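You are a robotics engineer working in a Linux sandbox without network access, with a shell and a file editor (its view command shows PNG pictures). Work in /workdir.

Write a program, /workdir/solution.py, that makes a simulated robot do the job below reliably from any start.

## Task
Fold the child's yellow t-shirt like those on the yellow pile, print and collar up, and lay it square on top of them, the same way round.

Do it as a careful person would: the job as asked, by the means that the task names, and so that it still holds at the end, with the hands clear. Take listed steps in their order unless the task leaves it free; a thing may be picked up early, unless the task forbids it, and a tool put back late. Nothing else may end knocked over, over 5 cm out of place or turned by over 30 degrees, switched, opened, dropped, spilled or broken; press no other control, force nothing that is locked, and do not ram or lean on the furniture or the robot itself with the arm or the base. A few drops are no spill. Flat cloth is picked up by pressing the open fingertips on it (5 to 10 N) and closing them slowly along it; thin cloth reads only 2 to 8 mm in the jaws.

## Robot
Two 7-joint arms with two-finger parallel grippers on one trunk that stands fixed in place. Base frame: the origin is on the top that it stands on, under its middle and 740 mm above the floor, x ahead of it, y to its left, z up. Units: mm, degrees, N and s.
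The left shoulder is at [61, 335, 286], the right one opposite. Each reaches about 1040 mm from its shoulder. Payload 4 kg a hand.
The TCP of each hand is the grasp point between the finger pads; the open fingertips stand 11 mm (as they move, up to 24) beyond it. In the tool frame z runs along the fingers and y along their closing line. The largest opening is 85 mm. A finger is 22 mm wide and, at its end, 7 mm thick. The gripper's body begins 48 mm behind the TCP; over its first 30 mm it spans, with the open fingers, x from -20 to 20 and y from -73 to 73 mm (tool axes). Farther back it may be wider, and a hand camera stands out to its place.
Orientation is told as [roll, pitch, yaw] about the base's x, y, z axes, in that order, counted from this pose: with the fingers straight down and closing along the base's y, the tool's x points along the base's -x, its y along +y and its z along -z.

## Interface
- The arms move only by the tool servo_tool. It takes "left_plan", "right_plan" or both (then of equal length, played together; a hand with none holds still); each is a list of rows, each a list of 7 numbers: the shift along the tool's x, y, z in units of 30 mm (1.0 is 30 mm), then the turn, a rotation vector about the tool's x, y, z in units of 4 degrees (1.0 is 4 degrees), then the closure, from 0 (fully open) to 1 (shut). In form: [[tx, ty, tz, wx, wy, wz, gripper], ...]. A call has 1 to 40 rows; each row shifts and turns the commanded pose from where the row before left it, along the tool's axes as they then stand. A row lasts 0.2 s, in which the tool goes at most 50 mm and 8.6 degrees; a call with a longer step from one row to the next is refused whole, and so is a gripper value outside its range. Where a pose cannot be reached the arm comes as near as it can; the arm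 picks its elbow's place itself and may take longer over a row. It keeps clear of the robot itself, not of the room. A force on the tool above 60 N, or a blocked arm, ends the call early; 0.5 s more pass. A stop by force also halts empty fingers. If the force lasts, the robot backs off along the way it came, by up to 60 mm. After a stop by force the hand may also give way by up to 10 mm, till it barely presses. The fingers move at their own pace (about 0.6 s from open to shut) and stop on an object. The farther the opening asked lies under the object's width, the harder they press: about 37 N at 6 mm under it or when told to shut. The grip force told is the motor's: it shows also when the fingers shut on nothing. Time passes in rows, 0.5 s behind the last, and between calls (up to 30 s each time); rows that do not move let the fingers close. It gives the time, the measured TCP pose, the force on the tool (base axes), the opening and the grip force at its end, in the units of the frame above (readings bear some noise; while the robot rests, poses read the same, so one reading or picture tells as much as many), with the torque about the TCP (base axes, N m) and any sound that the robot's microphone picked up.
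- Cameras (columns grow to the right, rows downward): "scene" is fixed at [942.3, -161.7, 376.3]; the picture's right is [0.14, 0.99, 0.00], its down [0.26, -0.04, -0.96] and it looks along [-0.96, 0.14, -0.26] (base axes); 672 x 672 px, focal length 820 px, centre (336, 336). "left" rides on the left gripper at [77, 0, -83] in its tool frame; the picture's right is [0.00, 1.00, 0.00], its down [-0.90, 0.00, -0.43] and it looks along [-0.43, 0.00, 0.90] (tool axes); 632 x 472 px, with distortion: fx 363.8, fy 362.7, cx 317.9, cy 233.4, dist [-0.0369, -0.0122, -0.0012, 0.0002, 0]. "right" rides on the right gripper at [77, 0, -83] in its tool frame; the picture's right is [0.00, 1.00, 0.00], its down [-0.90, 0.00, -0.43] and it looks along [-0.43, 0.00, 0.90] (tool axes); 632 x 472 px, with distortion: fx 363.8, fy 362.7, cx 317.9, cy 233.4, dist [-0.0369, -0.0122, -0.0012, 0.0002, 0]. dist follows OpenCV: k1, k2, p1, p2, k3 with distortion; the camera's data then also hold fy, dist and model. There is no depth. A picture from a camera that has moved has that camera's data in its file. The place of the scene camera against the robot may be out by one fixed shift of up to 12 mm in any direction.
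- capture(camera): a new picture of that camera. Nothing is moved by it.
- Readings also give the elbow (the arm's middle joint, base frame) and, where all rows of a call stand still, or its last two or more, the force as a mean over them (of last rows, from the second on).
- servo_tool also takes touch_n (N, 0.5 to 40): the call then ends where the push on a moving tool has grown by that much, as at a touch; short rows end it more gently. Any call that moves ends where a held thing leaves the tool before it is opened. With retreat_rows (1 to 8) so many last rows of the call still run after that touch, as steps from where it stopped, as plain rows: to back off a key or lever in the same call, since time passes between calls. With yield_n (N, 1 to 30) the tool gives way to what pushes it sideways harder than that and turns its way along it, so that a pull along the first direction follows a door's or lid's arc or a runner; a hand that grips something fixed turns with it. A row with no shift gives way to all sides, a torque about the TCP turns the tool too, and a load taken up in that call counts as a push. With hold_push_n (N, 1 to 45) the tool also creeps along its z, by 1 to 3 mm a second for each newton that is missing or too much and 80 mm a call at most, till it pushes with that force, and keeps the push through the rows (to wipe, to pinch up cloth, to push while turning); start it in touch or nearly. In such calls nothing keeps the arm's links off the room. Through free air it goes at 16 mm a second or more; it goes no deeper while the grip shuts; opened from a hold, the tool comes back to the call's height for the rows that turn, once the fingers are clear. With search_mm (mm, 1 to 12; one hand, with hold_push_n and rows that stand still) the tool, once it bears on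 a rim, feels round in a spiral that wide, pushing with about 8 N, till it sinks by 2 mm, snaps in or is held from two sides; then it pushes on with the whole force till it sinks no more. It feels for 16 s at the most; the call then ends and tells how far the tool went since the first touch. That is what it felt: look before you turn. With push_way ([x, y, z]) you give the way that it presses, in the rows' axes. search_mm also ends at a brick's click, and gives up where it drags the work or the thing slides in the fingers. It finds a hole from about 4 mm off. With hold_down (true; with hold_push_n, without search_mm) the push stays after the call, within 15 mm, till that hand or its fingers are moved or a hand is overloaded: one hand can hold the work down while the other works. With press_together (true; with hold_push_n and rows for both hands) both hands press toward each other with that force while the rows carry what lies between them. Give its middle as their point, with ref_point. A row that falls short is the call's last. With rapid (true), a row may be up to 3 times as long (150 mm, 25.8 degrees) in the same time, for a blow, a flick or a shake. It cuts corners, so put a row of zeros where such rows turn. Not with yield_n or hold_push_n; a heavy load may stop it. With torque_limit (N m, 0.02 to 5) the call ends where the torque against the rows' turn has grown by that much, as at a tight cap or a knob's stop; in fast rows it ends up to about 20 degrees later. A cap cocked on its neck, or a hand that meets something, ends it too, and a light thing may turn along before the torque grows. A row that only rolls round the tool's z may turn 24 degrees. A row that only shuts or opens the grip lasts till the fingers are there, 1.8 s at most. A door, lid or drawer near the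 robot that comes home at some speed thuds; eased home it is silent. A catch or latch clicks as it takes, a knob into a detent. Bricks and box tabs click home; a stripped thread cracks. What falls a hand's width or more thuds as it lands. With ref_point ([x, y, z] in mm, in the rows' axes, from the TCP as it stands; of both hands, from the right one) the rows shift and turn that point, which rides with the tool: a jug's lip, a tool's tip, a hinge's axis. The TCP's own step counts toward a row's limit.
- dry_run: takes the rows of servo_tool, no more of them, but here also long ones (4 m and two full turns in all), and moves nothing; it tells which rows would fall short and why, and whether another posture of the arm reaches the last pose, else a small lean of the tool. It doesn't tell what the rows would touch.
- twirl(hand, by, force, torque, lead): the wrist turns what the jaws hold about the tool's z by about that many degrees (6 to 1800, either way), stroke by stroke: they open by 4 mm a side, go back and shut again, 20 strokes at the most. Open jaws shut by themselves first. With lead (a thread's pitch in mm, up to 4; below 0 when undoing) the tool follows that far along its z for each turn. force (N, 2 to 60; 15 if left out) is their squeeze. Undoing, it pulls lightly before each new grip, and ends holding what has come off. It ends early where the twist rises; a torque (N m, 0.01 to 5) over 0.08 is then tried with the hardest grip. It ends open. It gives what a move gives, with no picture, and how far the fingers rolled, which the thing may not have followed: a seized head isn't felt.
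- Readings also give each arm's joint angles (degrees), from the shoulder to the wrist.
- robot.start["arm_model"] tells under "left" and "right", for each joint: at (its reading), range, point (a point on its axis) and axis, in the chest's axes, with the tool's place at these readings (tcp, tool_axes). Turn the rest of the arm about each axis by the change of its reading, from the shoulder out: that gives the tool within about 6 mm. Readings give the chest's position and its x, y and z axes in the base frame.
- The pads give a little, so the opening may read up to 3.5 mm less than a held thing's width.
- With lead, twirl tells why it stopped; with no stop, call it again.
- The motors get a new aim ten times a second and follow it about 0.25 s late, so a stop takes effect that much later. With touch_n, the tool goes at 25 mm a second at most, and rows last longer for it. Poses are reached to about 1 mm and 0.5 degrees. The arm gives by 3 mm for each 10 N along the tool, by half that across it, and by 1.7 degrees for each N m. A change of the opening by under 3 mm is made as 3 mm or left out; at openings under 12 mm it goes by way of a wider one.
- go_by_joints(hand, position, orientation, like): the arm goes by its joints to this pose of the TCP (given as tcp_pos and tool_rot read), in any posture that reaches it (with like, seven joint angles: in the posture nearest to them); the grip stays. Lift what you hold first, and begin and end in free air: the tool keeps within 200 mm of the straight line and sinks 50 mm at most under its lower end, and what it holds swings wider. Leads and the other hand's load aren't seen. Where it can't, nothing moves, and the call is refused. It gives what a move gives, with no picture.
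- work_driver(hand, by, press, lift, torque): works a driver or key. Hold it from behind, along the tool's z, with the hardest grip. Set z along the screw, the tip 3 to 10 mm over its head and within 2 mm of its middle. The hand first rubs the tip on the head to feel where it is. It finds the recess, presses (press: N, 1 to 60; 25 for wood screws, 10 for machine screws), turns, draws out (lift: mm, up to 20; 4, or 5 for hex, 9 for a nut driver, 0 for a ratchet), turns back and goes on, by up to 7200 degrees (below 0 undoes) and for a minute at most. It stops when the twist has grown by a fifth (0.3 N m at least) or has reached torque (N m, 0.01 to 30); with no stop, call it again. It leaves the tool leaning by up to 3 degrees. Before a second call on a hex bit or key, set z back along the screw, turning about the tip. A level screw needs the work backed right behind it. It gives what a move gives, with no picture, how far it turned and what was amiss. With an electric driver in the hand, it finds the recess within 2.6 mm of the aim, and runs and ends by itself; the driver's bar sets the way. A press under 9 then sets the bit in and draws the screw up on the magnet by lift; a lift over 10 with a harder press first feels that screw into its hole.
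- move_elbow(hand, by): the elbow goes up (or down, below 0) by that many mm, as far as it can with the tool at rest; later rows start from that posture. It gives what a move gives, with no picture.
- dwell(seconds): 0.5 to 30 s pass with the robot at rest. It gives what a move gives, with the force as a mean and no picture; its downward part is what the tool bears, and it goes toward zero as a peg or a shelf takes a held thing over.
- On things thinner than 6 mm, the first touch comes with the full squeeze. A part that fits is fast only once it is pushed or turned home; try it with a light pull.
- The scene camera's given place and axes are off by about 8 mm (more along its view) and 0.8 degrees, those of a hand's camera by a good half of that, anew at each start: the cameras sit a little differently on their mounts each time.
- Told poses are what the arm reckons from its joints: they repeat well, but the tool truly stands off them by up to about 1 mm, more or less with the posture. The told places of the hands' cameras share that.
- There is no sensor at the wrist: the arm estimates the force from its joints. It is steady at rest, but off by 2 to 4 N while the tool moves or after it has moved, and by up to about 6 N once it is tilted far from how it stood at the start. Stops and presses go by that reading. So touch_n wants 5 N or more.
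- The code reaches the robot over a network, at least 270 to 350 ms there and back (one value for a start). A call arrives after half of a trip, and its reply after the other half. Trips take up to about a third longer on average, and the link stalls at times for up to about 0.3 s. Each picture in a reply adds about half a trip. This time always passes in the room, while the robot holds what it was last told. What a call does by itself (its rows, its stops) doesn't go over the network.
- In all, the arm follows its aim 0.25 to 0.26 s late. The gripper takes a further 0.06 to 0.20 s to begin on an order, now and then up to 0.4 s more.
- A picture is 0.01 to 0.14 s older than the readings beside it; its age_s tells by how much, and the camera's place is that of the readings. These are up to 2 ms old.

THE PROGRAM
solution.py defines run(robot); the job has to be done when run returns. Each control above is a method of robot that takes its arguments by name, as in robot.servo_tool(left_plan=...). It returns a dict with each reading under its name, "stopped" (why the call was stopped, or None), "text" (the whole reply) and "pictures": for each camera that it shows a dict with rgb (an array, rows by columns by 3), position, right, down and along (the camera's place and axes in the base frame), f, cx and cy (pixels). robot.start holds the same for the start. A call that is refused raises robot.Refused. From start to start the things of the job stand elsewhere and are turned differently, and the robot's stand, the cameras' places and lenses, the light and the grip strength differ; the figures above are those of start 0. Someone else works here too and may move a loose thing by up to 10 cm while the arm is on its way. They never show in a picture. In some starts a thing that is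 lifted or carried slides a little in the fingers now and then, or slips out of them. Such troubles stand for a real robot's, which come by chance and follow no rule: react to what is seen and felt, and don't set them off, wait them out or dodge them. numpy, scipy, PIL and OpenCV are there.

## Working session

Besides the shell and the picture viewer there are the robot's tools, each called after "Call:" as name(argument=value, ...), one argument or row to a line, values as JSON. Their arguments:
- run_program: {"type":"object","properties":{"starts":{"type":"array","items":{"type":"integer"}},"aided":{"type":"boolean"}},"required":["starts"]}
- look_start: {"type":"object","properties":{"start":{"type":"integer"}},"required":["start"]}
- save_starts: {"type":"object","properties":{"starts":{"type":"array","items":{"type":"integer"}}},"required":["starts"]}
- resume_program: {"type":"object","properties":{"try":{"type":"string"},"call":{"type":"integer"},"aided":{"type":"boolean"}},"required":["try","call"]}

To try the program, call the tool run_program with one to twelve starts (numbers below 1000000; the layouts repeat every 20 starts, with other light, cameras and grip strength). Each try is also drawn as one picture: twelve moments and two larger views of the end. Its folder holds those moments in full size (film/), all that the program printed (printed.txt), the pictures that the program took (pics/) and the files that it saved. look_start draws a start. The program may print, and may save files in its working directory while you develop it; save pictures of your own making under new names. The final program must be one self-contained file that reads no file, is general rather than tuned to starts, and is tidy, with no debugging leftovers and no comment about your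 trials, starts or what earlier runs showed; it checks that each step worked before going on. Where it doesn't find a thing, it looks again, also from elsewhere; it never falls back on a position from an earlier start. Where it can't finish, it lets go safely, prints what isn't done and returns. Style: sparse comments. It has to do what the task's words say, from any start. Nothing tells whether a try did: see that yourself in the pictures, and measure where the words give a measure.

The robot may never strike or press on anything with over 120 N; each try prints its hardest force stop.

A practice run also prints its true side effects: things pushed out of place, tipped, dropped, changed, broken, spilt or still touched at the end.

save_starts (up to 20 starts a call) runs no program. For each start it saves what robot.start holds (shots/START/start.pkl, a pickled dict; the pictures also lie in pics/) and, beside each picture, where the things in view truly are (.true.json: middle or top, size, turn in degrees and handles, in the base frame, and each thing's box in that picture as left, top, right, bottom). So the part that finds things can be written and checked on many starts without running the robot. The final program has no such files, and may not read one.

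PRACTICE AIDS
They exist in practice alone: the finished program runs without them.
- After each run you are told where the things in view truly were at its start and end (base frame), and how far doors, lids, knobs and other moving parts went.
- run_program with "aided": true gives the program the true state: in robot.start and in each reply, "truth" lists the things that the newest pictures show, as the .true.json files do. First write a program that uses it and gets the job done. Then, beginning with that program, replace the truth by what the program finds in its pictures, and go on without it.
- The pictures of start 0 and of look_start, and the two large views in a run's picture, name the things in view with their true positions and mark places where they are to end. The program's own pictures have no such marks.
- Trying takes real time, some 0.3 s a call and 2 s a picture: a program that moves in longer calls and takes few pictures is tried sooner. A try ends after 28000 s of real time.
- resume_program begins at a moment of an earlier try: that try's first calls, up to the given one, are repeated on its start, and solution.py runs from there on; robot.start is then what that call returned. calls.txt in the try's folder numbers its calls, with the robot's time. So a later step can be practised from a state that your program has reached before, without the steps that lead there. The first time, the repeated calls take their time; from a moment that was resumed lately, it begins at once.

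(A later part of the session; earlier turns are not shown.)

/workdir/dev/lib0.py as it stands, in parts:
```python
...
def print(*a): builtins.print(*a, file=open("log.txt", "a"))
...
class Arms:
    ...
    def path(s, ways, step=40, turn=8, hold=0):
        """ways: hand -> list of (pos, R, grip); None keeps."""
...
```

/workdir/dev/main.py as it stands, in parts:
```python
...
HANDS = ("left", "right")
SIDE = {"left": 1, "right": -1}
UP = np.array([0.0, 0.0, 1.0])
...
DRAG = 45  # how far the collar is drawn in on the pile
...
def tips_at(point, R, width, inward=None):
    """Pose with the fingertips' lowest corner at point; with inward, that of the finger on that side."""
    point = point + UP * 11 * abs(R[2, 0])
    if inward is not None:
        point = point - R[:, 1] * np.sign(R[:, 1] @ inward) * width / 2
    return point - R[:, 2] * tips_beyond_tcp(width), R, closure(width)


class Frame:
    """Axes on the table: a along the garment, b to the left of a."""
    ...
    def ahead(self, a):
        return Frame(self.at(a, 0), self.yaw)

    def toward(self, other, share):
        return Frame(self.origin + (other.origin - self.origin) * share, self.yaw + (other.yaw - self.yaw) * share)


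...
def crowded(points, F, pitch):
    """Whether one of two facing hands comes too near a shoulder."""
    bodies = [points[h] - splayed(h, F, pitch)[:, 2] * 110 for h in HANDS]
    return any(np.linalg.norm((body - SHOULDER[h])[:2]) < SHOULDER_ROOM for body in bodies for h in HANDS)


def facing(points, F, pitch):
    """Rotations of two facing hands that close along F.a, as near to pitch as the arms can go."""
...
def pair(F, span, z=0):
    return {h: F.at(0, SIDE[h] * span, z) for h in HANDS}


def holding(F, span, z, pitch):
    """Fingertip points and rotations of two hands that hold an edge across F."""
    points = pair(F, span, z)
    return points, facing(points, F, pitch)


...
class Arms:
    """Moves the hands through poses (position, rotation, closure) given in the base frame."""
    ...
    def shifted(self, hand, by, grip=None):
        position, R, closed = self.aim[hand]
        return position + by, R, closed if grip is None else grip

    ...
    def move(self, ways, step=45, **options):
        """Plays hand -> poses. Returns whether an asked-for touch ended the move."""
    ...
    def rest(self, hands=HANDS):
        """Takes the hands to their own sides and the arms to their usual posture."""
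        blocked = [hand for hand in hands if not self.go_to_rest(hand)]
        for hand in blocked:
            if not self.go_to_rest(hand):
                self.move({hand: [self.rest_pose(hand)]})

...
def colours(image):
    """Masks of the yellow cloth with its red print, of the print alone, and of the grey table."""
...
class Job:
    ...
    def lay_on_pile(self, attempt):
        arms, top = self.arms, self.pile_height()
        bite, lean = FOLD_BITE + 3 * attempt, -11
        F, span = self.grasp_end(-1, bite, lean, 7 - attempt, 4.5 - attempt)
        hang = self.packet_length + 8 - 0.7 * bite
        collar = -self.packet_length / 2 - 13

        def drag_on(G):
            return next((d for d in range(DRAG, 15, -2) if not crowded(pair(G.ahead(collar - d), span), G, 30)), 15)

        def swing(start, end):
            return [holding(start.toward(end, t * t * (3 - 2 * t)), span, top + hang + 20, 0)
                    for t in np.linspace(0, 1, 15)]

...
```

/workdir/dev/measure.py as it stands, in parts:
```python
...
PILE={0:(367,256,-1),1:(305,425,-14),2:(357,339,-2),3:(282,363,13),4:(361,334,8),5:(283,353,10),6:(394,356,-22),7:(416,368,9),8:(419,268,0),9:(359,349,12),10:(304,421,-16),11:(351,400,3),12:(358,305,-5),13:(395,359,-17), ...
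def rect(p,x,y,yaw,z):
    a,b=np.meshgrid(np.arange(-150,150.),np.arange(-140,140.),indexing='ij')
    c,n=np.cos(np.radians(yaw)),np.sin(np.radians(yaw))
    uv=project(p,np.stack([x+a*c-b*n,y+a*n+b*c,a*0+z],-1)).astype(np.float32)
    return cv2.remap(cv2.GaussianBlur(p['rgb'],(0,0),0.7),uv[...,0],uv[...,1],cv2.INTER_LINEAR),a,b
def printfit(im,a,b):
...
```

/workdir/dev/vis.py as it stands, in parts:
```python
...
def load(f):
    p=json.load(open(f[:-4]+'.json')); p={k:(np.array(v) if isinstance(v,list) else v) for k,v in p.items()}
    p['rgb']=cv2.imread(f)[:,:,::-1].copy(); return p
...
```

View /workdir/v/b.jpg

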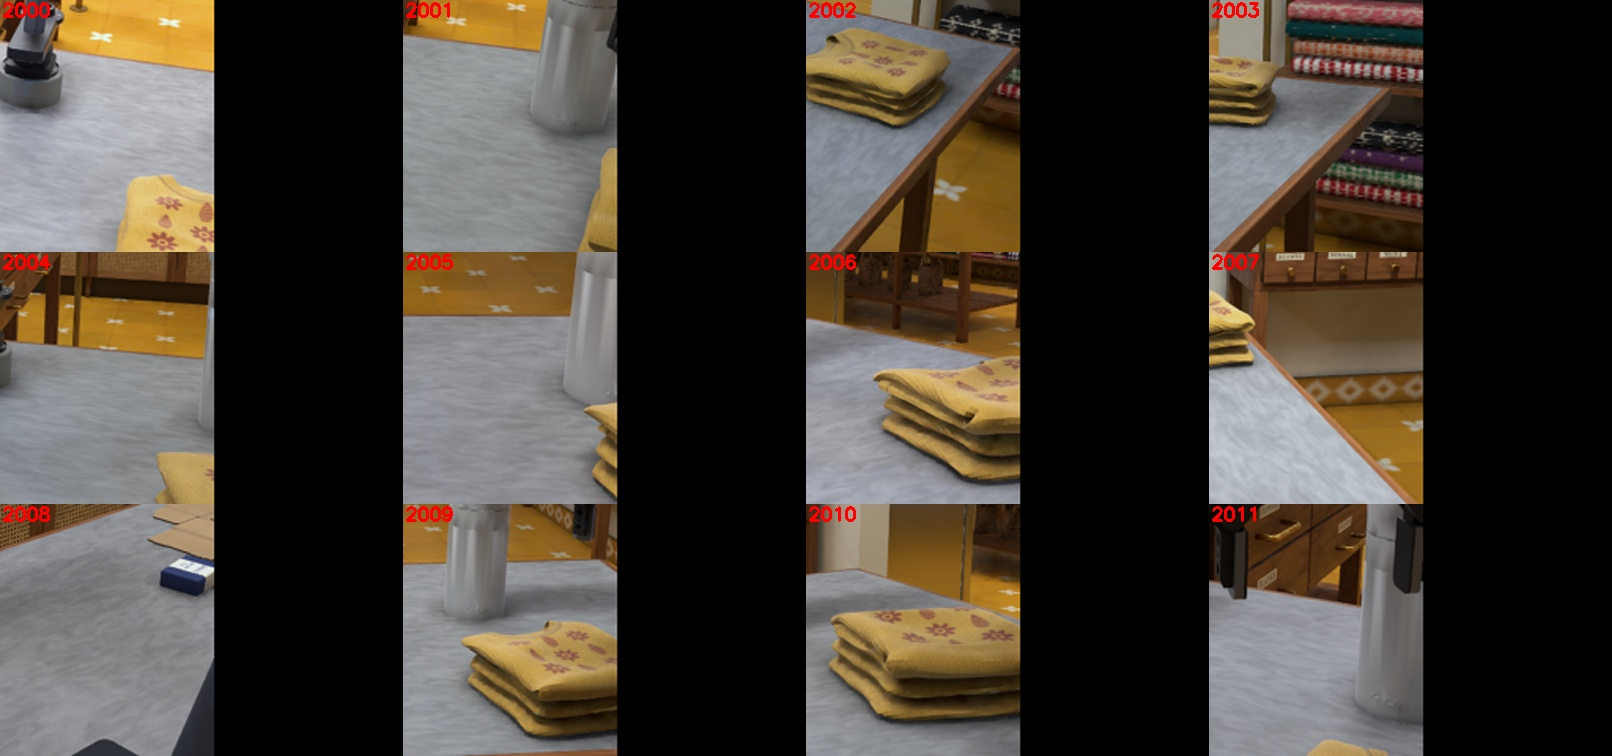

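Call:
run_program(
  starts=[2012,2013,2014,2015,2016,2017,2018,2019,3001,3003,3005,3010],
  aided=false,
)

```text
start 2012: the program ran to its end; ended at 201 s after 87 calls; force stops 0; side effects: none; picture: runs/017_start2012/film.png
truly, at the start (base frame, mm): yellow t-shirt middle [269.0, -92.0, 2.0], its own corners (two of the hem, then the upper outer ends) [[479.0, 52.0, 2.0], [469.0, -249.0, 3.0], [160.0, -318.0, 3.0], [176.0, 142.0, 3.0]], the middle of its top edge [89.0, -86.0, 2.0], 100% lying open; folded yellow t-shirt middle [358.0, 305.0, 30.0], turned 85.0 degrees; folded yellow t-shirt middle [364.0, 299.0, 10.0], turned 83.0 degrees
truly, at the end (base frame, mm): yellow t-shirt middle [362.0, 306.0, 51.0], its own corners (two of the hem, then the upper outer ends) [[275.0, 293.0, 50.0], [288.0, 367.0, 46.0], [317.0, 265.0, 55.0], [325.0, 354.0, 52.0]], the middle of its top edge [259.0, 314.0, 40.0], 29% lying open; folded yellow t-shirt middle [358.0, 305.0, 30.0], turned 85.0 degrees; folded yellow t-shirt middle [364.0, 299.0, 10.0], turned 83.0 degrees; indigo packet middle [315.0, -560.0, 11.0], turned 98.0 degrees; brown mailer right inner wall middle [388.0, -673.0, 2.0], turned to 0.0 degrees (shut 90.0, open 0.0); brown mailer right wall top middle [388.0, -708.0, 2.0], turned to 0.0 degrees (shut 90.0, open 0.0)
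truly, parts that move: brown mailer right inner wall turns from 90 (shut) to 0 (open) degrees: 0 at the start, 0 to 0 on the way, 0 at the end; brown mailer right wall top turns from 90 (shut) to 0 (open) degrees: 0 at the start, 0 to 0 on the way, 0 at the end
The shirt lies folded on the pile.

start 2013: the program ran to its end; ended at 204 s after 83 calls; force stops 0; side effects: none; picture: runs/017_start2013/film.png
truly, at the start (base frame, mm): yellow t-shirt middle [305.0, 10.0, 2.0], its own corners (two of the hem, then the upper outer ends) [[510.0, 161.0, 2.0], [510.0, -141.0, 3.0], [204.0, -220.0, 3.0], [204.0, 240.0, 3.0]], the middle of its top edge [125.0, 10.0, 2.0], 100% lying open; folded yellow t-shirt middle [395.0, 359.0, 30.0], turned 73.0 degrees; folded yellow t-shirt middle [399.0, 352.0, 10.0], turned 71.0 degrees
truly, at the end (base frame, mm): yellow t-shirt middle [402.0, 359.0, 51.0], its own corners (two of the hem, then the upper outer ends) [[305.0, 342.0, 49.0], [338.0, 417.0, 50.0], [345.0, 349.0, 53.0], [380.0, 412.0, 50.0]], the middle of its top edge [305.0, 394.0, 42.0], 30% lying open; folded yellow t-shirt middle [396.0, 359.0, 30.0], turned 73.0 degrees; folded yellow t-shirt middle [400.0, 352.0, 10.0], turned 71.0 degrees; indigo packet middle [315.0, -510.0, 11.0], turned 98.0 degrees; brown mailer right inner wall middle [388.0, -623.0, 2.0], turned to 0.0 degrees (shut 90.0, open 0.0); brown mailer right wall top middle [388.0, -658.0, 2.0], turned to 0.0 degrees (shut 90.0, open 0.0); brown mailer right outer wall middle [388.0, -694.0, 2.0], turned to -0.0 degrees (shut 90.0, open 0.0); brown mailer right front ear middle [476.0, -705.0, 2.0], turned to -0.0 degrees (shut 90.0, open 0.0); brown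 mailer right back ear middle [300.0, -705.0, 2.0], turned to 0.0 degrees (shut 90.0, open 0.0)
truly, parts that move: brown mailer right inner wall turns from 90 (shut) to 0 (open) degrees: 0 at the start, 0 to 0 on the way, 0 at the end; brown mailer right wall top turns from 90 (shut) to 0 (open) degrees: 0 at the start, 0 to 0 on the way, 0 at the end; brown mailer right outer wall turns from 90 (shut) to 0 (open) degrees: -0 at the start, -0 to -0 on the way, -0 at the end; brown mailer right front ear turns from 90 (shut) to 0 (open) degrees: -0 at the start, -0 to -0 on the way, -0 at the end; brown mailer right back ear turns from 90 (shut) to 0 (open) degrees: 0 at the start, 0 to 0 on the way, 0 at the end
The shirt lies folded on the pile.

start 2014: the program ran to its end; ended at 202 s after 83 calls; force stops 0; side effects: none; picture: runs/017_start2014/film.png
truly, at the start (base frame, mm): yellow t-shirt middle [305.0, 10.0, 2.0], its own corners (two of the hem, then the upper outer ends) [[510.0, 161.0, 2.0], [510.0, -141.0, 3.0], [204.0, -220.0, 3.0], [204.0, 240.0, 3.0]], the middle of its top edge [125.0, 10.0, 2.0], 100% lying open; folded yellow t-shirt middle [410.0, 355.0, 30.0], turned 104.0 degrees; folded yellow t-shirt middle [417.0, 351.0, 10.0], turned 101.0 degrees
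truly, at the end (base frame, mm): yellow t-shirt middle [415.0, 357.0, 52.0], its own corners (two of the hem, then the upper outer ends) [[345.0, 295.0, 48.0], [338.0, 368.0, 51.0], [378.0, 310.0, 56.0], [359.0, 389.0, 52.0]], the middle of its top edge [316.0, 329.0, 42.0], 29% lying open; folded yellow t-shirt middle [412.0, 355.0, 30.0], turned 104.0 degrees; folded yellow t-shirt middle [418.0, 351.0, 10.0], turned 101.0 degrees; indigo packet middle [315.0, -510.0, 11.0], turned 98.0 degrees; brown mailer right inner wall middle [388.0, -623.0, 2.0], turned to 0.0 degrees (shut 90.0, open 0.0); brown mailer right wall top middle [388.0, -658.0, 2.0], turned to 0.0 degrees (shut 90.0, open 0.0); brown mailer right outer wall middle [388.0, -694.0, 2.0], turned to -0.0 degrees (shut 90.0, open 0.0); brown mailer right front ear middle [476.0, -705.0, 2.0], turned to -0.0 degrees (shut 90.0, open 0.0); brown mailer right back ear middle [300.0, -705.0, 2.0], turned to 0.0 degrees (shut 90.0, open 0.0)
truly, parts that move: brown mailer right inner wall turns from 90 (shut) to 0 (open) degrees: 0 at the start, 0 to 0 on the way, 0 at the end; brown mailer right wall top turns from 90 (shut) to 0 (open) degrees: 0 at the start, 0 to 0 on the way, 0 at the end; brown mailer right outer wall turns from 90 (shut) to 0 (open) degrees: -0 at the start, -0 to -0 on the way, -0 at the end; brown mailer right front ear turns from 90 (shut) to 0 (open) degrees: -0 at the start, -0 to -0 on the way, -0 at the end; brown mailer right back ear turns from 90 (shut) to 0 (open) degrees: 0 at the start, 0 to 0 on the way, 0 at the end
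The shirt lies folded on the pile.

start 2015: the program ran to its end; ended at 200 s after 83 calls; force stops 0; side effects: none; picture: runs/017_start2015/film.png
truly, at the start (base frame, mm): yellow t-shirt middle [255.0, 10.0, 2.0], its own corners (two of the hem, then the upper outer ends) [[460.0, 161.0, 2.0], [460.0, -141.0, 3.0], [154.0, -220.0, 3.0], [154.0, 240.0, 3.0]], the middle of its top edge [75.0, 10.0, 2.0], 100% lying open; folded yellow t-shirt middle [363.0, 282.0, 30.0], turned 100.0 degrees; folded yellow t-shirt middle [370.0, 277.0, 10.0], turned 98.0 degrees
truly, at the end (base frame, mm): yellow t-shirt middle [362.0, 284.0, 52.0], its own corners (two of the hem, then the upper outer ends) [[296.0, 231.0, 50.0], [278.0, 311.0, 48.0], [306.0, 259.0, 58.0], [310.0, 312.0, 51.0]], the middle of its top edge [260.0, 275.0, 37.0], 31% lying open; folded yellow t-shirt middle [364.0, 282.0, 30.0], turned 100.0 degrees; folded yellow t-shirt middle [370.0, 277.0, 10.0], turned 98.0 degrees; indigo packet middle [265.0, -510.0, 11.0], turned 98.0 degrees; brown mailer right inner wall middle [338.0, -623.0, 2.0], turned to 0.0 degrees (shut 90.0, open 0.0); brown mailer right wall top middle [338.0, -658.0, 2.0], turned to 0.0 degrees (shut 90.0, open 0.0); brown mailer right front ear middle [426.0, -705.0, 2.0], turned to -0.0 degrees (shut 90.0, open 0.0); brown mailer right outer wall middle [338.0, -694.0, 2.0], turned to -0.0 degrees (shut 90.0, open 0.0)
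truly, parts that move: brown mailer right inner wall turns from 90 (shut) to 0 (open) degrees: 0 at the start, 0 to 0 on the way, 0 at the end; brown mailer right wall top turns from 90 (shut) to 0 (open) degrees: 0 at the start, 0 to 0 on the way, 0 at the end; brown mailer right front ear turns from 90 (shut) to 0 (open) degrees: -0 at the start, -0 to -0 on the way, -0 at the end; brown mailer right outer wall turns from 90 (shut) to 0 (open) degrees: -0 at the start, -0 to -0 on the way, -0 at the end
The shirt lies folded on the pile.

start 2016: the program ran to its end; ended at 211 s after 83 calls; force stops 0; side effects: none; picture: runs/017_start2016/film.png
truly, at the start (base frame, mm): yellow t-shirt middle [305.0, 60.0, 2.0], its own corners (two of the hem, then the upper outer ends) [[510.0, 211.0, 2.0], [510.0, -91.0, 3.0], [204.0, -170.0, 3.0], [204.0, 290.0, 3.0]], the middle of its top edge [125.0, 60.0, 2.0], 100% lying open; folded yellow t-shirt middle [379.0, 393.0, 30.0], turned 86.0 degrees; folded yellow t-shirt middle [385.0, 387.0, 10.0], turned 84.0 degrees
truly, at the end (base frame, mm): yellow t-shirt middle [388.0, 393.0, 51.0], its own corners (two of the hem, then the upper outer ends) [[303.0, 372.0, 50.0], [310.0, 429.0, 52.0], [341.0, 360.0, 54.0], [349.0, 430.0, 51.0]], the middle of its top edge [289.0, 407.0, 40.0], 30% lying open; indigo packet middle [315.0, -460.0, 11.0], turned 98.0 degrees; brown mailer right inner wall middle [388.0, -573.0, 2.0], turned to 0.0 degrees (shut 90.0, open 0.0); brown mailer right wall top middle [388.0, -608.0, 2.0], turned to 0.0 degrees (shut 90.0, open 0.0); brown mailer right outer wall middle [388.0, -644.0, 2.0], turned to -0.0 degrees (shut 90.0, open 0.0); brown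 mailer right front ear middle [476.0, -655.0, 2.0], turned to -0.0 degrees (shut 90.0, open 0.0); brown mailer right back ear middle [300.0, -655.0, 2.0], turned to 0.0 degrees (shut 90.0, open 0.0); brown mailer right lid wing middle [211.0, -664.0, 2.0], turned to 0.0 degrees (shut 90.0, open 0.0)
truly, parts that move: brown mailer right back ear turns from 90 (shut) to 0 (open) degrees: 0 at the start, 0 to 0 on the way, 0 at the end; brown mailer right lid wing turns from 90 (shut) to 0 (open) degrees: 0 at the start, 0 to 0 on the way, 0 at the end; brown mailer right inner wall turns from 90 (shut) to 0 (open) degrees: 0 at the start, 0 to 0 on the way, 0 at the end; brown mailer right wall top turns from 90 (shut) to 0 (open) degrees: 0 at the start, 0 to 0 on the way, 0 at the end; brown mailer right outer wall turns from 90 (shut) to 0 (open) degrees: -0 at the start, -0 to -0 on the way, -0 at the end; brown mailer right front ear turns from 90 (shut) to 0 (open) degrees: -0 at the start, -0 to -0 on the way, -0 at the end
The shirt lies folded on the pile.

start 2017: the program ran to its end; ended at 196 s after 83 calls; force stops 0; side effects: none; picture: runs/017_start2017/film.png
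truly, at the start (base frame, mm): yellow t-shirt middle [255.0, 10.0, 2.0], its own corners (two of the hem, then the upper outer ends) [[460.0, 161.0, 2.0], [460.0, -141.0, 3.0], [154.0, -220.0, 3.0], [154.0, 240.0, 3.0]], the middle of its top edge [75.0, 10.0, 2.0], 100% lying open; folded yellow t-shirt middle [364.0, 332.0, 30.0], turned 86.0 degrees; folded yellow t-shirt middle [369.0, 326.0, 10.0], turned 83.0 degrees
truly, at the end (base frame, mm): yellow t-shirt middle [365.0, 333.0, 52.0], its own corners (two of the hem, then the upper outer ends) [[279.0, 306.0, 50.0], [285.0, 385.0, 51.0], [316.0, 299.0, 56.0], [328.0, 372.0, 52.0]], the middle of its top edge [266.0, 344.0, 43.0], 29% lying open; folded yellow t-shirt middle [365.0, 332.0, 30.0], turned 86.0 degrees; folded yellow t-shirt middle [369.0, 326.0, 10.0], turned 83.0 degrees; indigo packet middle [265.0, -510.0, 11.0], turned 98.0 degrees; brown mailer right inner wall middle [338.0, -623.0, 2.0], turned to 0.0 degrees (shut 90.0, open 0.0); brown mailer right wall top middle [338.0, -658.0, 2.0], turned to 0.0 degrees (shut 90.0, open 0.0); brown mailer right front ear middle [426.0, -705.0, 2.0], turned to -0.0 degrees (shut 90.0, open 0.0); brown mailer right outer wall middle [338.0, -694.0, 2.0], turned to -0.0 degrees (shut 90.0, open 0.0)
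truly, parts that move: brown mailer right inner wall turns from 90 (shut) to 0 (open) degrees: 0 at the start, 0 to 0 on the way, 0 at the end; brown mailer right wall top turns from 90 (shut) to 0 (open) degrees: 0 at the start, 0 to 0 on the way, 0 at the end; brown mailer right front ear turns from 90 (shut) to 0 (open) degrees: -0 at the start, -0 to -0 on the way, -0 at the end; brown mailer right outer wall turns from 90 (shut) to 0 (open) degrees: -0 at the start, -0 to -0 on the way, -0 at the end
The shirt lies folded on the pile.

start 2018: the program ran to its end; ended at 207 s after 85 calls; force stops 0; side effects: none; picture: runs/017_start2018/film.png
truly, at the start (base frame, mm): yellow t-shirt middle [305.0, -90.0, 2.0], its own corners (two of the hem, then the upper outer ends) [[510.0, 61.0, 2.0], [510.0, -241.0, 3.0], [204.0, -320.0, 3.0], [204.0, 140.0, 3.0]], the middle of its top edge [125.0, -90.0, 2.0], 100% lying open; folded yellow t-shirt middle [417.0, 229.0, 30.0], turned 97.0 degrees; folded yellow t-shirt middle [423.0, 225.0, 10.0], turned 94.0 degrees
truly, at the end (base frame, mm): yellow t-shirt middle [419.0, 232.0, 51.0], its own corners (two of the hem, then the upper outer ends) [[343.0, 188.0, 49.0], [340.0, 260.0, 50.0], [368.0, 194.0, 58.0], [368.0, 261.0, 51.0]], the middle of its top edge [318.0, 221.0, 41.0], 30% lying open; folded yellow t-shirt middle [417.0, 230.0, 30.0], turned 97.0 degrees; folded yellow t-shirt middle [423.0, 225.0, 10.0], turned 94.0 degrees; indigo packet middle [315.0, -610.0, 11.0], turned 98.0 degrees; brown mailer right inner wall middle [388.0, -723.0, 2.0], turned to 0.0 degrees (shut 90.0, open 0.0)
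truly, parts that move: brown mailer right inner wall turns from 90 (shut) to 0 (open) degrees: 0 at the start, 0 to 0 on the way, 0 at the end
The shirt lies folded on the pile.

start 2019: the program ran to its end; ended at 201 s after 83 calls; force stops 0; side effects: none; picture: runs/017_start2019/film.png
truly, at the start (base frame, mm): yellow t-shirt middle [255.0, -40.0, 2.0], its own corners (two of the hem, then the upper outer ends) [[460.0, 111.0, 2.0], [460.0, -191.0, 3.0], [154.0, -270.0, 3.0], [154.0, 190.0, 3.0]], the middle of its top edge [75.0, -40.0, 2.0], 100% lying open; folded yellow t-shirt middle [342.0, 262.0, 30.0], turned 99.0 degrees; folded yellow t-shirt middle [349.0, 257.0, 10.0], turned 97.0 degrees; indigo packet middle [265.0, -560.0, 11.0], turned 98.0 degrees
truly, at the end (base frame, mm): yellow t-shirt middle [351.0, 267.0, 52.0], its own corners (two of the hem, then the upper outer ends) [[275.0, 227.0, 50.0], [271.0, 289.0, 48.0], [303.0, 227.0, 58.0], [316.0, 308.0, 53.0]], the middle of its top edge [249.0, 247.0, 42.0], 29% lying open; indigo packet middle [265.0, -560.0, 11.0], turned 98.0 degrees; brown mailer right inner wall middle [338.0, -673.0, 2.0], turned to 0.0 degrees (shut 90.0, open 0.0); brown mailer right wall top middle [338.0, -708.0, 2.0], turned to 0.0 degrees (shut 90.0, open 0.0)
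truly, parts that move: brown mailer right inner wall turns from 90 (shut) to 0 (open) degrees: 0 at the start, 0 to 0 on the way, 0 at the end; brown mailer right wall top turns from 90 (shut) to 0 (open) degrees: 0 at the start, 0 to 0 on the way, 0 at the end
The shirt lies folded on the pile.

start 3001: the program ran to its end; ended at 205 s after 86 calls; force stops 0; side effects: none; picture: runs/017_start3001/film.png
truly, at the start (base frame, mm): yellow t-shirt middle [315.0, -4.0, 2.0], its own corners (two of the hem, then the upper outer ends) [[518.0, 150.0, 2.0], [523.0, -151.0, 3.0], [218.0, -236.0, 3.0], [210.0, 224.0, 3.0]], the middle of its top edge [135.0, -7.0, 2.0], 100% lying open; folded yellow t-shirt middle [305.0, 425.0, 30.0], turned 76.0 degrees; folded yellow t-shirt middle [310.0, 418.0, 10.0], turned 73.0 degrees
truly, at the end (base frame, mm): yellow t-shirt middle [304.0, 426.0, 52.0], its own corners (two of the hem, then the upper outer ends) [[222.0, 398.0, 48.0], [249.0, 483.0, 46.0], [242.0, 414.0, 60.0], [274.0, 475.0, 58.0]], the middle of its top edge [205.0, 458.0, 30.0], 31% lying open; folded yellow t-shirt middle [306.0, 425.0, 30.0], turned 76.0 degrees; folded yellow t-shirt middle [310.0, 418.0, 10.0], turned 73.0 degrees; indigo packet middle [315.0, -460.0, 11.0], turned 98.0 degrees; brown mailer right inner wall middle [388.0, -573.0, 2.0], turned to 0.0 degrees (shut 90.0, open 0.0); brown mailer right wall top middle [388.0, -608.0, 2.0], turned to 0.0 degrees (shut 90.0, open 0.0); brown mailer right outer wall middle [388.0, -644.0, 2.0], turned to -0.0 degrees (shut 90.0, open 0.0); brown mailer right front ear middle [476.0, -655.0, 2.0], turned to -0.0 degrees (shut 90.0, open 0.0); brown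 mailer right back ear middle [300.0, -655.0, 2.0], turned to 0.0 degrees (shut 90.0, open 0.0)
truly, parts that move: brown mailer right inner wall turns from 90 (shut) to 0 (open) degrees: 0 at the start, 0 to 0 on the way, 0 at the end; brown mailer right wall top turns from 90 (shut) to 0 (open) degrees: 0 at the start, 0 to 0 on the way, 0 at the end; brown mailer right outer wall turns from 90 (shut) to 0 (open) degrees: -0 at the start, -0 to -0 on the way, -0 at the end; brown mailer right front ear turns from 90 (shut) to 0 (open) degrees: -0 at the start, -0 to -0 on the way, -0 at the end; brown mailer right back ear turns from 90 (shut) to 0 (open) degrees: 0 at the start, 0 to 0 on the way, 0 at the end
The shirt lies folded on the pile.

start 3003: the program ran to its end; ended at 205 s after 83 calls; force stops 0; side effects: none; picture: runs/017_start3003/film.png
truly, at the start (base frame, mm): yellow t-shirt middle [255.0, 10.0, 2.0], its own corners (two of the hem, then the upper outer ends) [[460.0, 161.0, 2.0], [460.0, -141.0, 3.0], [154.0, -220.0, 3.0], [154.0, 240.0, 3.0]], the middle of its top edge [75.0, 10.0, 2.0], 100% lying open; folded yellow t-shirt middle [282.0, 363.0, 30.0], turned 103.0 degrees; folded yellow t-shirt middle [289.0, 359.0, 10.0], turned 100.0 degrees
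truly, at the end (base frame, mm): yellow t-shirt middle [287.0, 367.0, 52.0], its own corners (two of the hem, then the upper outer ends) [[210.0, 308.0, 49.0], [198.0, 400.0, 47.0], [260.0, 317.0, 57.0], [252.0, 396.0, 48.0]], the middle of its top edge [184.0, 349.0, 42.0], 30% lying open; indigo packet middle [265.0, -510.0, 11.0], turned 98.0 degrees; brown mailer right inner wall middle [338.0, -623.0, 2.0], turned to 0.0 degrees (shut 90.0, open 0.0); brown mailer right wall top middle [338.0, -658.0, 2.0], turned to 0.0 degrees (shut 90.0, open 0.0); brown mailer right front ear middle [426.0, -705.0, 2.0], turned to -0.0 degrees (shut 90.0, open 0.0); brown mailer right outer wall middle [338.0, -694.0, 2.0], turned to -0.0 degrees (shut 90.0, open 0.0)
truly, parts that move: brown mailer right inner wall turns from 90 (shut) to 0 (open) degrees: 0 at the start, 0 to 0 on the way, 0 at the end; brown mailer right wall top turns from 90 (shut) to 0 (open) degrees: 0 at the start, 0 to 0 on the way, 0 at the end; brown mailer right front ear turns from 90 (shut) to 0 (open) degrees: -0 at the start, -0 to -0 on the way, -0 at the end; brown mailer right outer wall turns from 90 (shut) to 0 (open) degrees: -0 at the start, -0 to -0 on the way, -0 at the end
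The shirt lies folded on the pile.

start 3005: the program ran to its end; ended at 207 s after 83 calls; force stops 0; side effects: none; picture: runs/017_start3005/film.png
truly, at the start (base frame, mm): yellow t-shirt middle [255.0, 10.0, 2.0], its own corners (two of the hem, then the upper outer ends) [[460.0, 161.0, 2.0], [460.0, -141.0, 3.0], [154.0, -220.0, 3.0], [154.0, 240.0, 3.0]], the middle of its top edge [75.0, 10.0, 2.0], 100% lying open; folded yellow t-shirt middle [283.0, 353.0, 30.0], turned 100.0 degrees; folded yellow t-shirt middle [290.0, 349.0, 10.0], turned 97.0 degrees
truly, at the end (base frame, mm): yellow t-shirt middle [291.0, 360.0, 51.0], its own corners (two of the hem, then the upper outer ends) [[216.0, 314.0, 50.0], [206.0, 380.0, 50.0], [242.0, 318.0, 55.0], [264.0, 400.0, 53.0]], the middle of its top edge [185.0, 346.0, 38.0], 30% lying open; folded yellow t-shirt middle [289.0, 355.0, 30.0], turned 99.0 degrees; folded yellow t-shirt middle [290.0, 349.0, 10.0], turned 97.0 degrees; indigo packet middle [265.0, -510.0, 11.0], turned 98.0 degrees; brown mailer right inner wall middle [338.0, -623.0, 2.0], turned to 0.0 degrees (shut 90.0, open 0.0); brown mailer right wall top middle [338.0, -658.0, 2.0], turned to 0.0 degrees (shut 90.0, open 0.0); brown mailer right front ear middle [426.0, -705.0, 2.0], turned to -0.0 degrees (shut 90.0, open 0.0); brown mailer right outer wall middle [338.0, -694.0, 2.0], turned to -0.0 degrees (shut 90.0, open 0.0)
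truly, parts that move: brown mailer right inner wall turns from 90 (shut) to 0 (open) degrees: 0 at the start, 0 to 0 on the way, 0 at the end; brown mailer right wall top turns from 90 (shut) to 0 (open) degrees: 0 at the start, 0 to 0 on the way, 0 at the end; brown mailer right front ear turns from 90 (shut) to 0 (open) degrees: -0 at the start, -0 to -0 on the way, -0 at the end; brown mailer right outer wall turns from 90 (shut) to 0 (open) degrees: -0 at the start, -0 to -0 on the way, -0 at the end
The shirt lies folded on the pile.

start 3010: the program ran to its end; ended at 221 s after 86 calls; force stops 0; side effects: none; picture: runs/017_start3010/film.png
truly, at the start (base frame, mm): yellow t-shirt middle [255.0, 60.0, 2.0], its own corners (two of the hem, then the upper outer ends) [[460.0, 211.0, 2.0], [460.0, -91.0, 3.0], [154.0, -170.0, 3.0], [154.0, 290.0, 3.0]], the middle of its top edge [75.0, 60.0, 2.0], 100% lying open; folded yellow t-shirt middle [304.0, 421.0, 30.0], turned 74.0 degrees; folded yellow t-shirt middle [308.0, 414.0, 10.0], turned 71.0 degrees
truly, at the end (base frame, mm): yellow t-shirt middle [309.0, 419.0, 52.0], its own corners (two of the hem, then the upper outer ends) [[228.0, 392.0, 45.0], [260.0, 479.0, 48.0], [244.0, 400.0, 57.0], [267.0, 465.0, 52.0]], the middle of its top edge [205.0, 448.0, 41.0], 31% lying open; folded yellow t-shirt middle [304.0, 421.0, 30.0], turned 74.0 degrees; indigo packet middle [265.0, -460.0, 11.0], turned 98.0 degrees; brown mailer right inner wall middle [338.0, -573.0, 2.0], turned to 0.0 degrees (shut 90.0, open 0.0); brown mailer right wall top middle [338.0, -608.0, 2.0], turned to 0.0 degrees (shut 90.0, open 0.0); brown mailer right front ear middle [426.0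, -655.0, 2.0], turned to -0.0 degrees (shut 90.0, open 0.0); brown mailer right outer wall middle [338.0, -644.0, 2.0], turned to -0.0 degrees (shut 90.0, open 0.0); brown mailer right back ear middle [250.0, -655.0, 2.0], turned to 0.0 degrees (shut 90.0, open 0.0)
truly, parts that move: brown mailer right inner wall turns from 90 (shut) to 0 (open) degrees: 0 at the start, 0 to 0 on the way, 0 at the end; brown mailer right wall top turns from 90 (shut) to 0 (open) degrees: 0 at the start, 0 to 0 on the way, 0 at the end; brown mailer right outer wall turns from 90 (shut) to 0 (open) degrees: -0 at the start, -0 to -0 on the way, -0 at the end; brown mailer right back ear turns from 90 (shut) to 0 (open) degrees: 0 at the start, 0 to 0 on the way, 0 at the end; brown mailer right front ear turns from 90 (shut) to 0 (open) degrees: -0 at the start, -0 to -0 on the way, -0 at the end
The shirt lies folded on the pile.
```

```bash
cd /workdir && python dev/ends.py v/a.jpg 4 1.5 runs/017_* && python dev/measure.py runs/017_* | cut -c1-170
```

```text
runs/017_start3001     L 1 pile 305,425,-14  print at -28.4   0.8  axis  -4.1 cross  -1.7  scale [1.04 1.06]   (model [29.  6.] 2.0 -0.1)
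runs/017_start3003     L 3 pile 282,363, 13  print at -13.9   2.4  axis  -3.4 cross  -1.6  scale [1.03 1.06]   (model [28.  4.] 1.0 -0.9)
runs/017_start3005     L 5 pile 283,353, 10  print at -13.2   4.7  axis  -3.8 cross  -1.0  scale [1.04 1.06]   (model [32.  0.] 1.2 -0.9)
runs/017_start3010     L10 pile 304,421,-16  print at -19.3  -2.9  axis  -1.6 cross   0.2  scale [1.03 1.06]   (model [24.  0.] 1.4 -0.6)
runs/017_start2012     L12 pile 358,305, -5  print at -15.9  -4.0  axis  -2.9 cross  -0.4  scale [1.03 1.06]   (model [30.  2.] 1.7 -0.2)
runs/017_start2013     L13 pile 395,359,-17  print at -13.2   0.8  axis  -5.0 cross  -2.4  scale [1.01 1.05]   (model [29. 10.] 1.2 -0.6)
runs/017_start2014     L14 pile 410,355, 14  print at -13.8  -3.7  axis  -1.5 cross   0.4  scale [1.03 1.07]   (model [30. -4.] 1.4 -0.5)
runs/017_start2015     L15 pile 363,282, 10  print at -24.0   3.1  axis  -5.0 cross  -2.6  scale [1.03 1.05]   (model [32.  5.] 1.3 -0.7)
runs/017_start2016     L16 pile 379,393, -4  print at  -9.0   1.0  axis  -4.8 cross  -2.4  scale [1.03 1.06]   (model [30.  1.] 1.9 -0.2)
runs/017_start2017     L17 pile 364,332, -4  print at -14.0   0.5  axis  -2.5 cross  -0.5  scale [1.02 1.06]   (model [37.  7.] 1.7 -0.1)
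runs/017_start2018     L18 pile 417,229,  7  print at -14.6  -0.4  axis  -3.0 cross  -0.4  scale [1.02 1.06]   (model [28.  5.] 1.8 -0.2)
runs/017_start2019     L19 pile 342,262,  9  print at -12.4  -0.7  axis  -3.3 cross   0.9  scale [1.01 1.05]   (model [25. -1.] 2.3 0.3)
```

View /workdir/v/a.jpg

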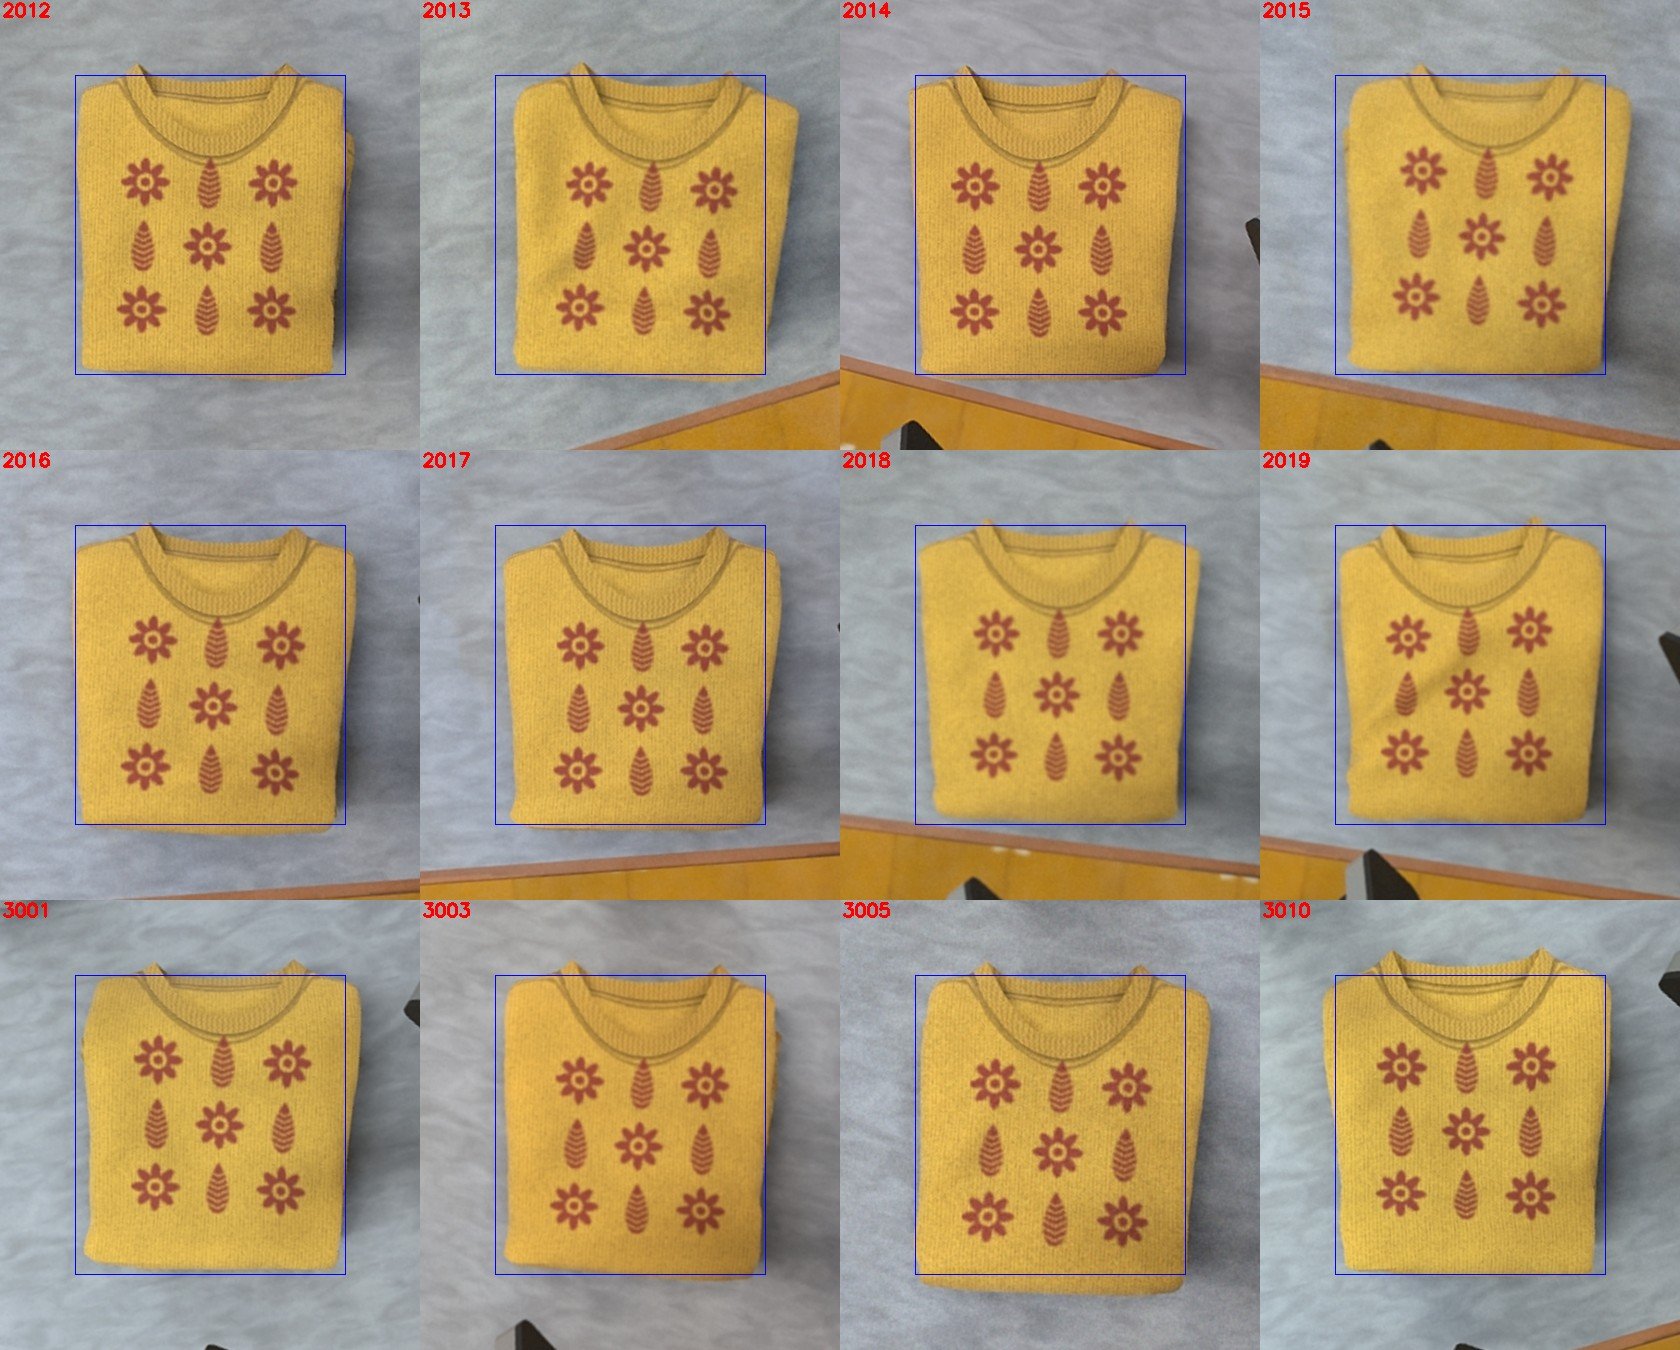

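```bash
cd /workdir && cat > dev/edges.py <<'EOF'
import sys,glob; sys.path.insert(0,'/workdir/dev')
dirs=sys.argv[1:]; sys.argv=sys.argv[:1]
from measure import *
out=[]
for d in dirs:
    k=int(d.split('start')[-1].split('_')[0].strip('/'))
    x,y,yaw=PILE[k%20]
    ps=sorted(glob.glob(f'{d}/pics/*_left.png'))
    c0,*_=printfit(*rect(load(ps[-2]),x,y,yaw,40))
    bias=c0-[29,2.4]
    im,a,b=rect(load(ps[-1]),x,y,yaw,52)
    a=a-bias[0]; b=b-bias[1]
    cl=ndimage.binary_opening(M.colours(im)[0],np.ones((3,3)))
    lab,_=ndimage.label(ndimage.binary_erosion(cl,iterations=4))
    m=ndimage.binary_fill_holes(ndimage.binary_dilation(lab==lab[150,140],iterations=6)&cl)
    core=m&(np.abs(b)<70)
    fold=np.median([a[:,j][m[:,j]].max() for j in range(85,195)])
    side=m&(a<80)
    e=[-a[m].min()-99.5,fold-99.5,b[side].max()-90,-b[side].min()-90]
    bulkL=np.median([b[i][m[i]].max() for i in range(80,225)]); bulkR=np.median([b[i][m[i]].min() for i in range(80,225)])
    out.append(e+[e[0]+e[1],e[2]+e[3],b[side].max()-bulkL,bulkR-b[side].min()])
    print(f"{k:6d}  collar {e[0]:5.1f} fold {e[1]:5.1f} left {e[2]:5.1f} right {e[3]:5.1f} | length {e[0]+e[1]:+5.1f} width {e[2]+e[3]:+5.1f} | out of own side: {out[-1][6]:4.1f} {out[-1][7]:4.1f}")
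out=np.array(out); print('mean',out.mean(0).round(1)); print('min ',out.min(0).round(1)); print('max ',out.max(0).round(1))
EOF
python dev/edges.py runs/016_* runs/017_*
```

```text
  2000  collar   5.6 fold  -4.6 left   3.8 right  -5.8 | length  +1.0 width  -2.0 | out of own side:  7.0  3.0
  2001  collar   0.7 fold   6.3 left   1.3 right  -0.3 | length  +7.0 width  +1.0 | out of own side:  3.0  4.0
  2002  collar   3.6 fold   0.4 left   6.0 right   0.0 | length  +4.0 width  +6.0 | out of own side:  9.0  4.0
  2003  collar  12.6 fold   2.4 left  12.2 right  -7.2 | length +15.0 width  +5.0 | out of own side: 11.0  1.0
  2004  collar  10.3 fold  -3.8 left   8.0 right  -6.0 | length  +6.5 width  +2.0 | out of own side:  7.0  2.0
  2005  collar  13.3 fold   2.7 left  14.3 right  -5.3 | length +16.0 width  +9.0 | out of own side: 10.0  1.0
  2006  collar   7.9 fold   5.1 left   1.8 right  -0.8 | length +13.0 width  +1.0 | out of own side:  2.0  1.0
  2007  collar   1.7 fold  -2.7 left  -0.7 right  -0.3 | length  -1.0 width  -1.0 | out of own side:  6.0  6.0
  2008  collar  10.7 fold   1.3 left  -1.1 right   3.1 | length +12.0 width  +2.0 | out of own side:  3.0  5.0
  2009  collar   6.0 fold   2.0 left  -3.3 right   1.3 | length  +8.0 width  -2.0 | out of own side:  1.0  3.0
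  2010  collar   3.9 fold   5.1 left   9.5 right  -5.5 | length  +9.0 width  +4.0 | out of own side: 11.0  3.0
  2011  collar  -1.6 fold   6.6 left   4.1 right -10.1 | length  +5.0 width  -6.0 | out of own side:  8.0  1.0
  2012  collar   7.9 fold  -0.9 left   5.0 right  -1.0 | length  +7.0 width  +4.0 | out of own side:  7.0  3.0
  2013  collar   7.8 fold  -0.8 left  13.0 right  -5.0 | length  +7.0 width  +8.0 | out of own side:  9.0  2.0
  2014  collar   6.8 fold   1.2 left   3.4 right  -3.4 | length  +8.0 width  +0.0 | out of own side:  5.0  4.0
  2015  collar  10.0 fold  -4.0 left  13.6 right  -3.6 | length  +6.0 width +10.0 | out of own side:  9.0  4.0
  2016  collar   1.4 fold   4.1 left   7.4 right  -0.4 | length  +5.5 width  +7.0 | out of own side:  7.0  2.0
  2017  collar   6.2 fold  -5.2 left   5.6 right  -1.6 | length  +1.0 width  +4.0 | out of own side:  6.0  4.0
  2018  collar   2.7 fold  -1.7 left   6.6 right  -0.6 | length  +1.0 width  +6.0 | out of own side:  8.0  6.0
  2019  collar   1.1 fold   1.9 left   1.4 right  -7.4 | length  +3.0 width  -6.0 | out of own side:  3.0  4.0
  3001  collar   8.6 fold  -4.6 left   6.7 right  -1.7 | length  +4.0 width  +5.0 | out of own side:  7.0  5.0
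  3003  collar   7.7 fold   0.3 left   7.8 right  -5.8 | length  +8.0 width  +2.0 | out of own side:  6.0  1.0
  3005  collar  10.4 fold   8.6 left  18.0 right  -2.0 | length +19.0 width +16.0 | out of own side:  8.0  4.0
  3010  collar  12.3 fold   4.7 left   5.2 right   5.8 | length +17.0 width +11.0 | out of own side:  6.0  9.0
mean [ 6.6  1.   6.2 -2.7  7.6  3.6  6.6  3.4]
min  [ -1.6  -5.2  -3.3 -10.1  -1.   -6.    1.    1. ]
max  [13.3  8.6 18.   5.8 19.  16.  11.   9. ]
```

```bash
cd /workdir && sed -i 's|collar = -self.packet_length / 2 - 13|collar = -self.packet_length / 2 - 9|' dev/main.py && cat > dev/reach.py <<'EOF'


import os, itertools
def log(*a): print(*a, file=open("log.txt", "a"))
def run(robot):
    k = int(os.getcwd().split("start")[-1].split("_")[0]) % 3
    arms = Arms(robot)
    top, span, length, bite, lean = 38, 72, 180, 30, -11
    hang = length + 8 - 0.7 * bite
    collar = -length / 2 - 9
    F = Frame([340, 0], 0)
    def drag_on(G):
        return next((d for d in range(DRAG, 15, -2) if not crowded(pair(G.ahead(collar - d), span), G, 30)), 15)
    def swing(start, end):
        return [holding(start.toward(end, t * t * (3 - 2 * t)), span, top + hang + 20, 0) for t in np.linspace(0, 1, 15)]
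    def ways(path): return {h: [tips_at(p[h], R[h], 0) for p, R in path] for h in HANDS}
    for y, yaw in itertools.product((215, 330, 440), (-25, 0, 20)):
        x = (270, 345, 435)[k]
        G = Frame([x, y], yaw)
        try:
            arms.rest()
            points = pair(F.ahead(bite), span)
            R = facing(points, F, lean)
            arms.move({h: [tips_at(points[h] + SIDE[h] * F.b * 70 + F.a * 20 + UP * 110, R[h], 38), tips_at(points[h] + UP * 55, R[h], 38)] for h in HANDS})
            path = [holding(F.ahead(bite + 0.7 * hang * (1 - np.cos(t * np.pi / 2))), span,
                            12 + (hang - 10) * np.sin(t * np.pi / 2), lean * (1 - t)) for t in np.linspace(0, 1, 8)[2:]]
            drag = drag_on(G)
            over = G.ahead(collar - drag)
            arms.move(ways(path + swing(F.ahead(bite + 0.7 * hang), over)), 30)
            first = [l for l in arms.now["text"].splitlines() if "reach" in l]
            path = []
            for t in np.linspace(0, 1, 15):
                forward = 0.9 * t + 0.1 * np.sin(t * np.pi / 2)
                high = 0.9 * (1 - t) + 0.1 * np.cos(t * np.pi / 2)
                path.append(holding(G.ahead(collar + hang * forward - drag * (1 - t)), span,
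                                    top + hang * high + 16 * t - 0.7 * drag * (1 - t), 20 * t))
            path.append(({h: path[-1][0][h] + G.a * 30 for h in HANDS}, path[-1][1]))
            rows = arms.rows(ways(path), 25)
            r = robot.dry_run(left_plan=rows["left"], right_plan=rows["right"])
            log((x, y, yaw), "drag", drag, first, "|", r["text"][:420].replace("\n", " / "))
        except Trouble as t:
            log((x, y, yaw), "TROUBLE", t, [l for l in arms.now["text"].splitlines() if "reach" in l])
        try:
            arms.move({h: [arms.shifted(h, np.array([60, 40 * SIDE[h], 0]))] for h in HANDS})
        except Trouble as t:
            log("  away", t)
EOF
cat dev/main.py dev/reach.py > solution.py
```

```text
(no output)
```

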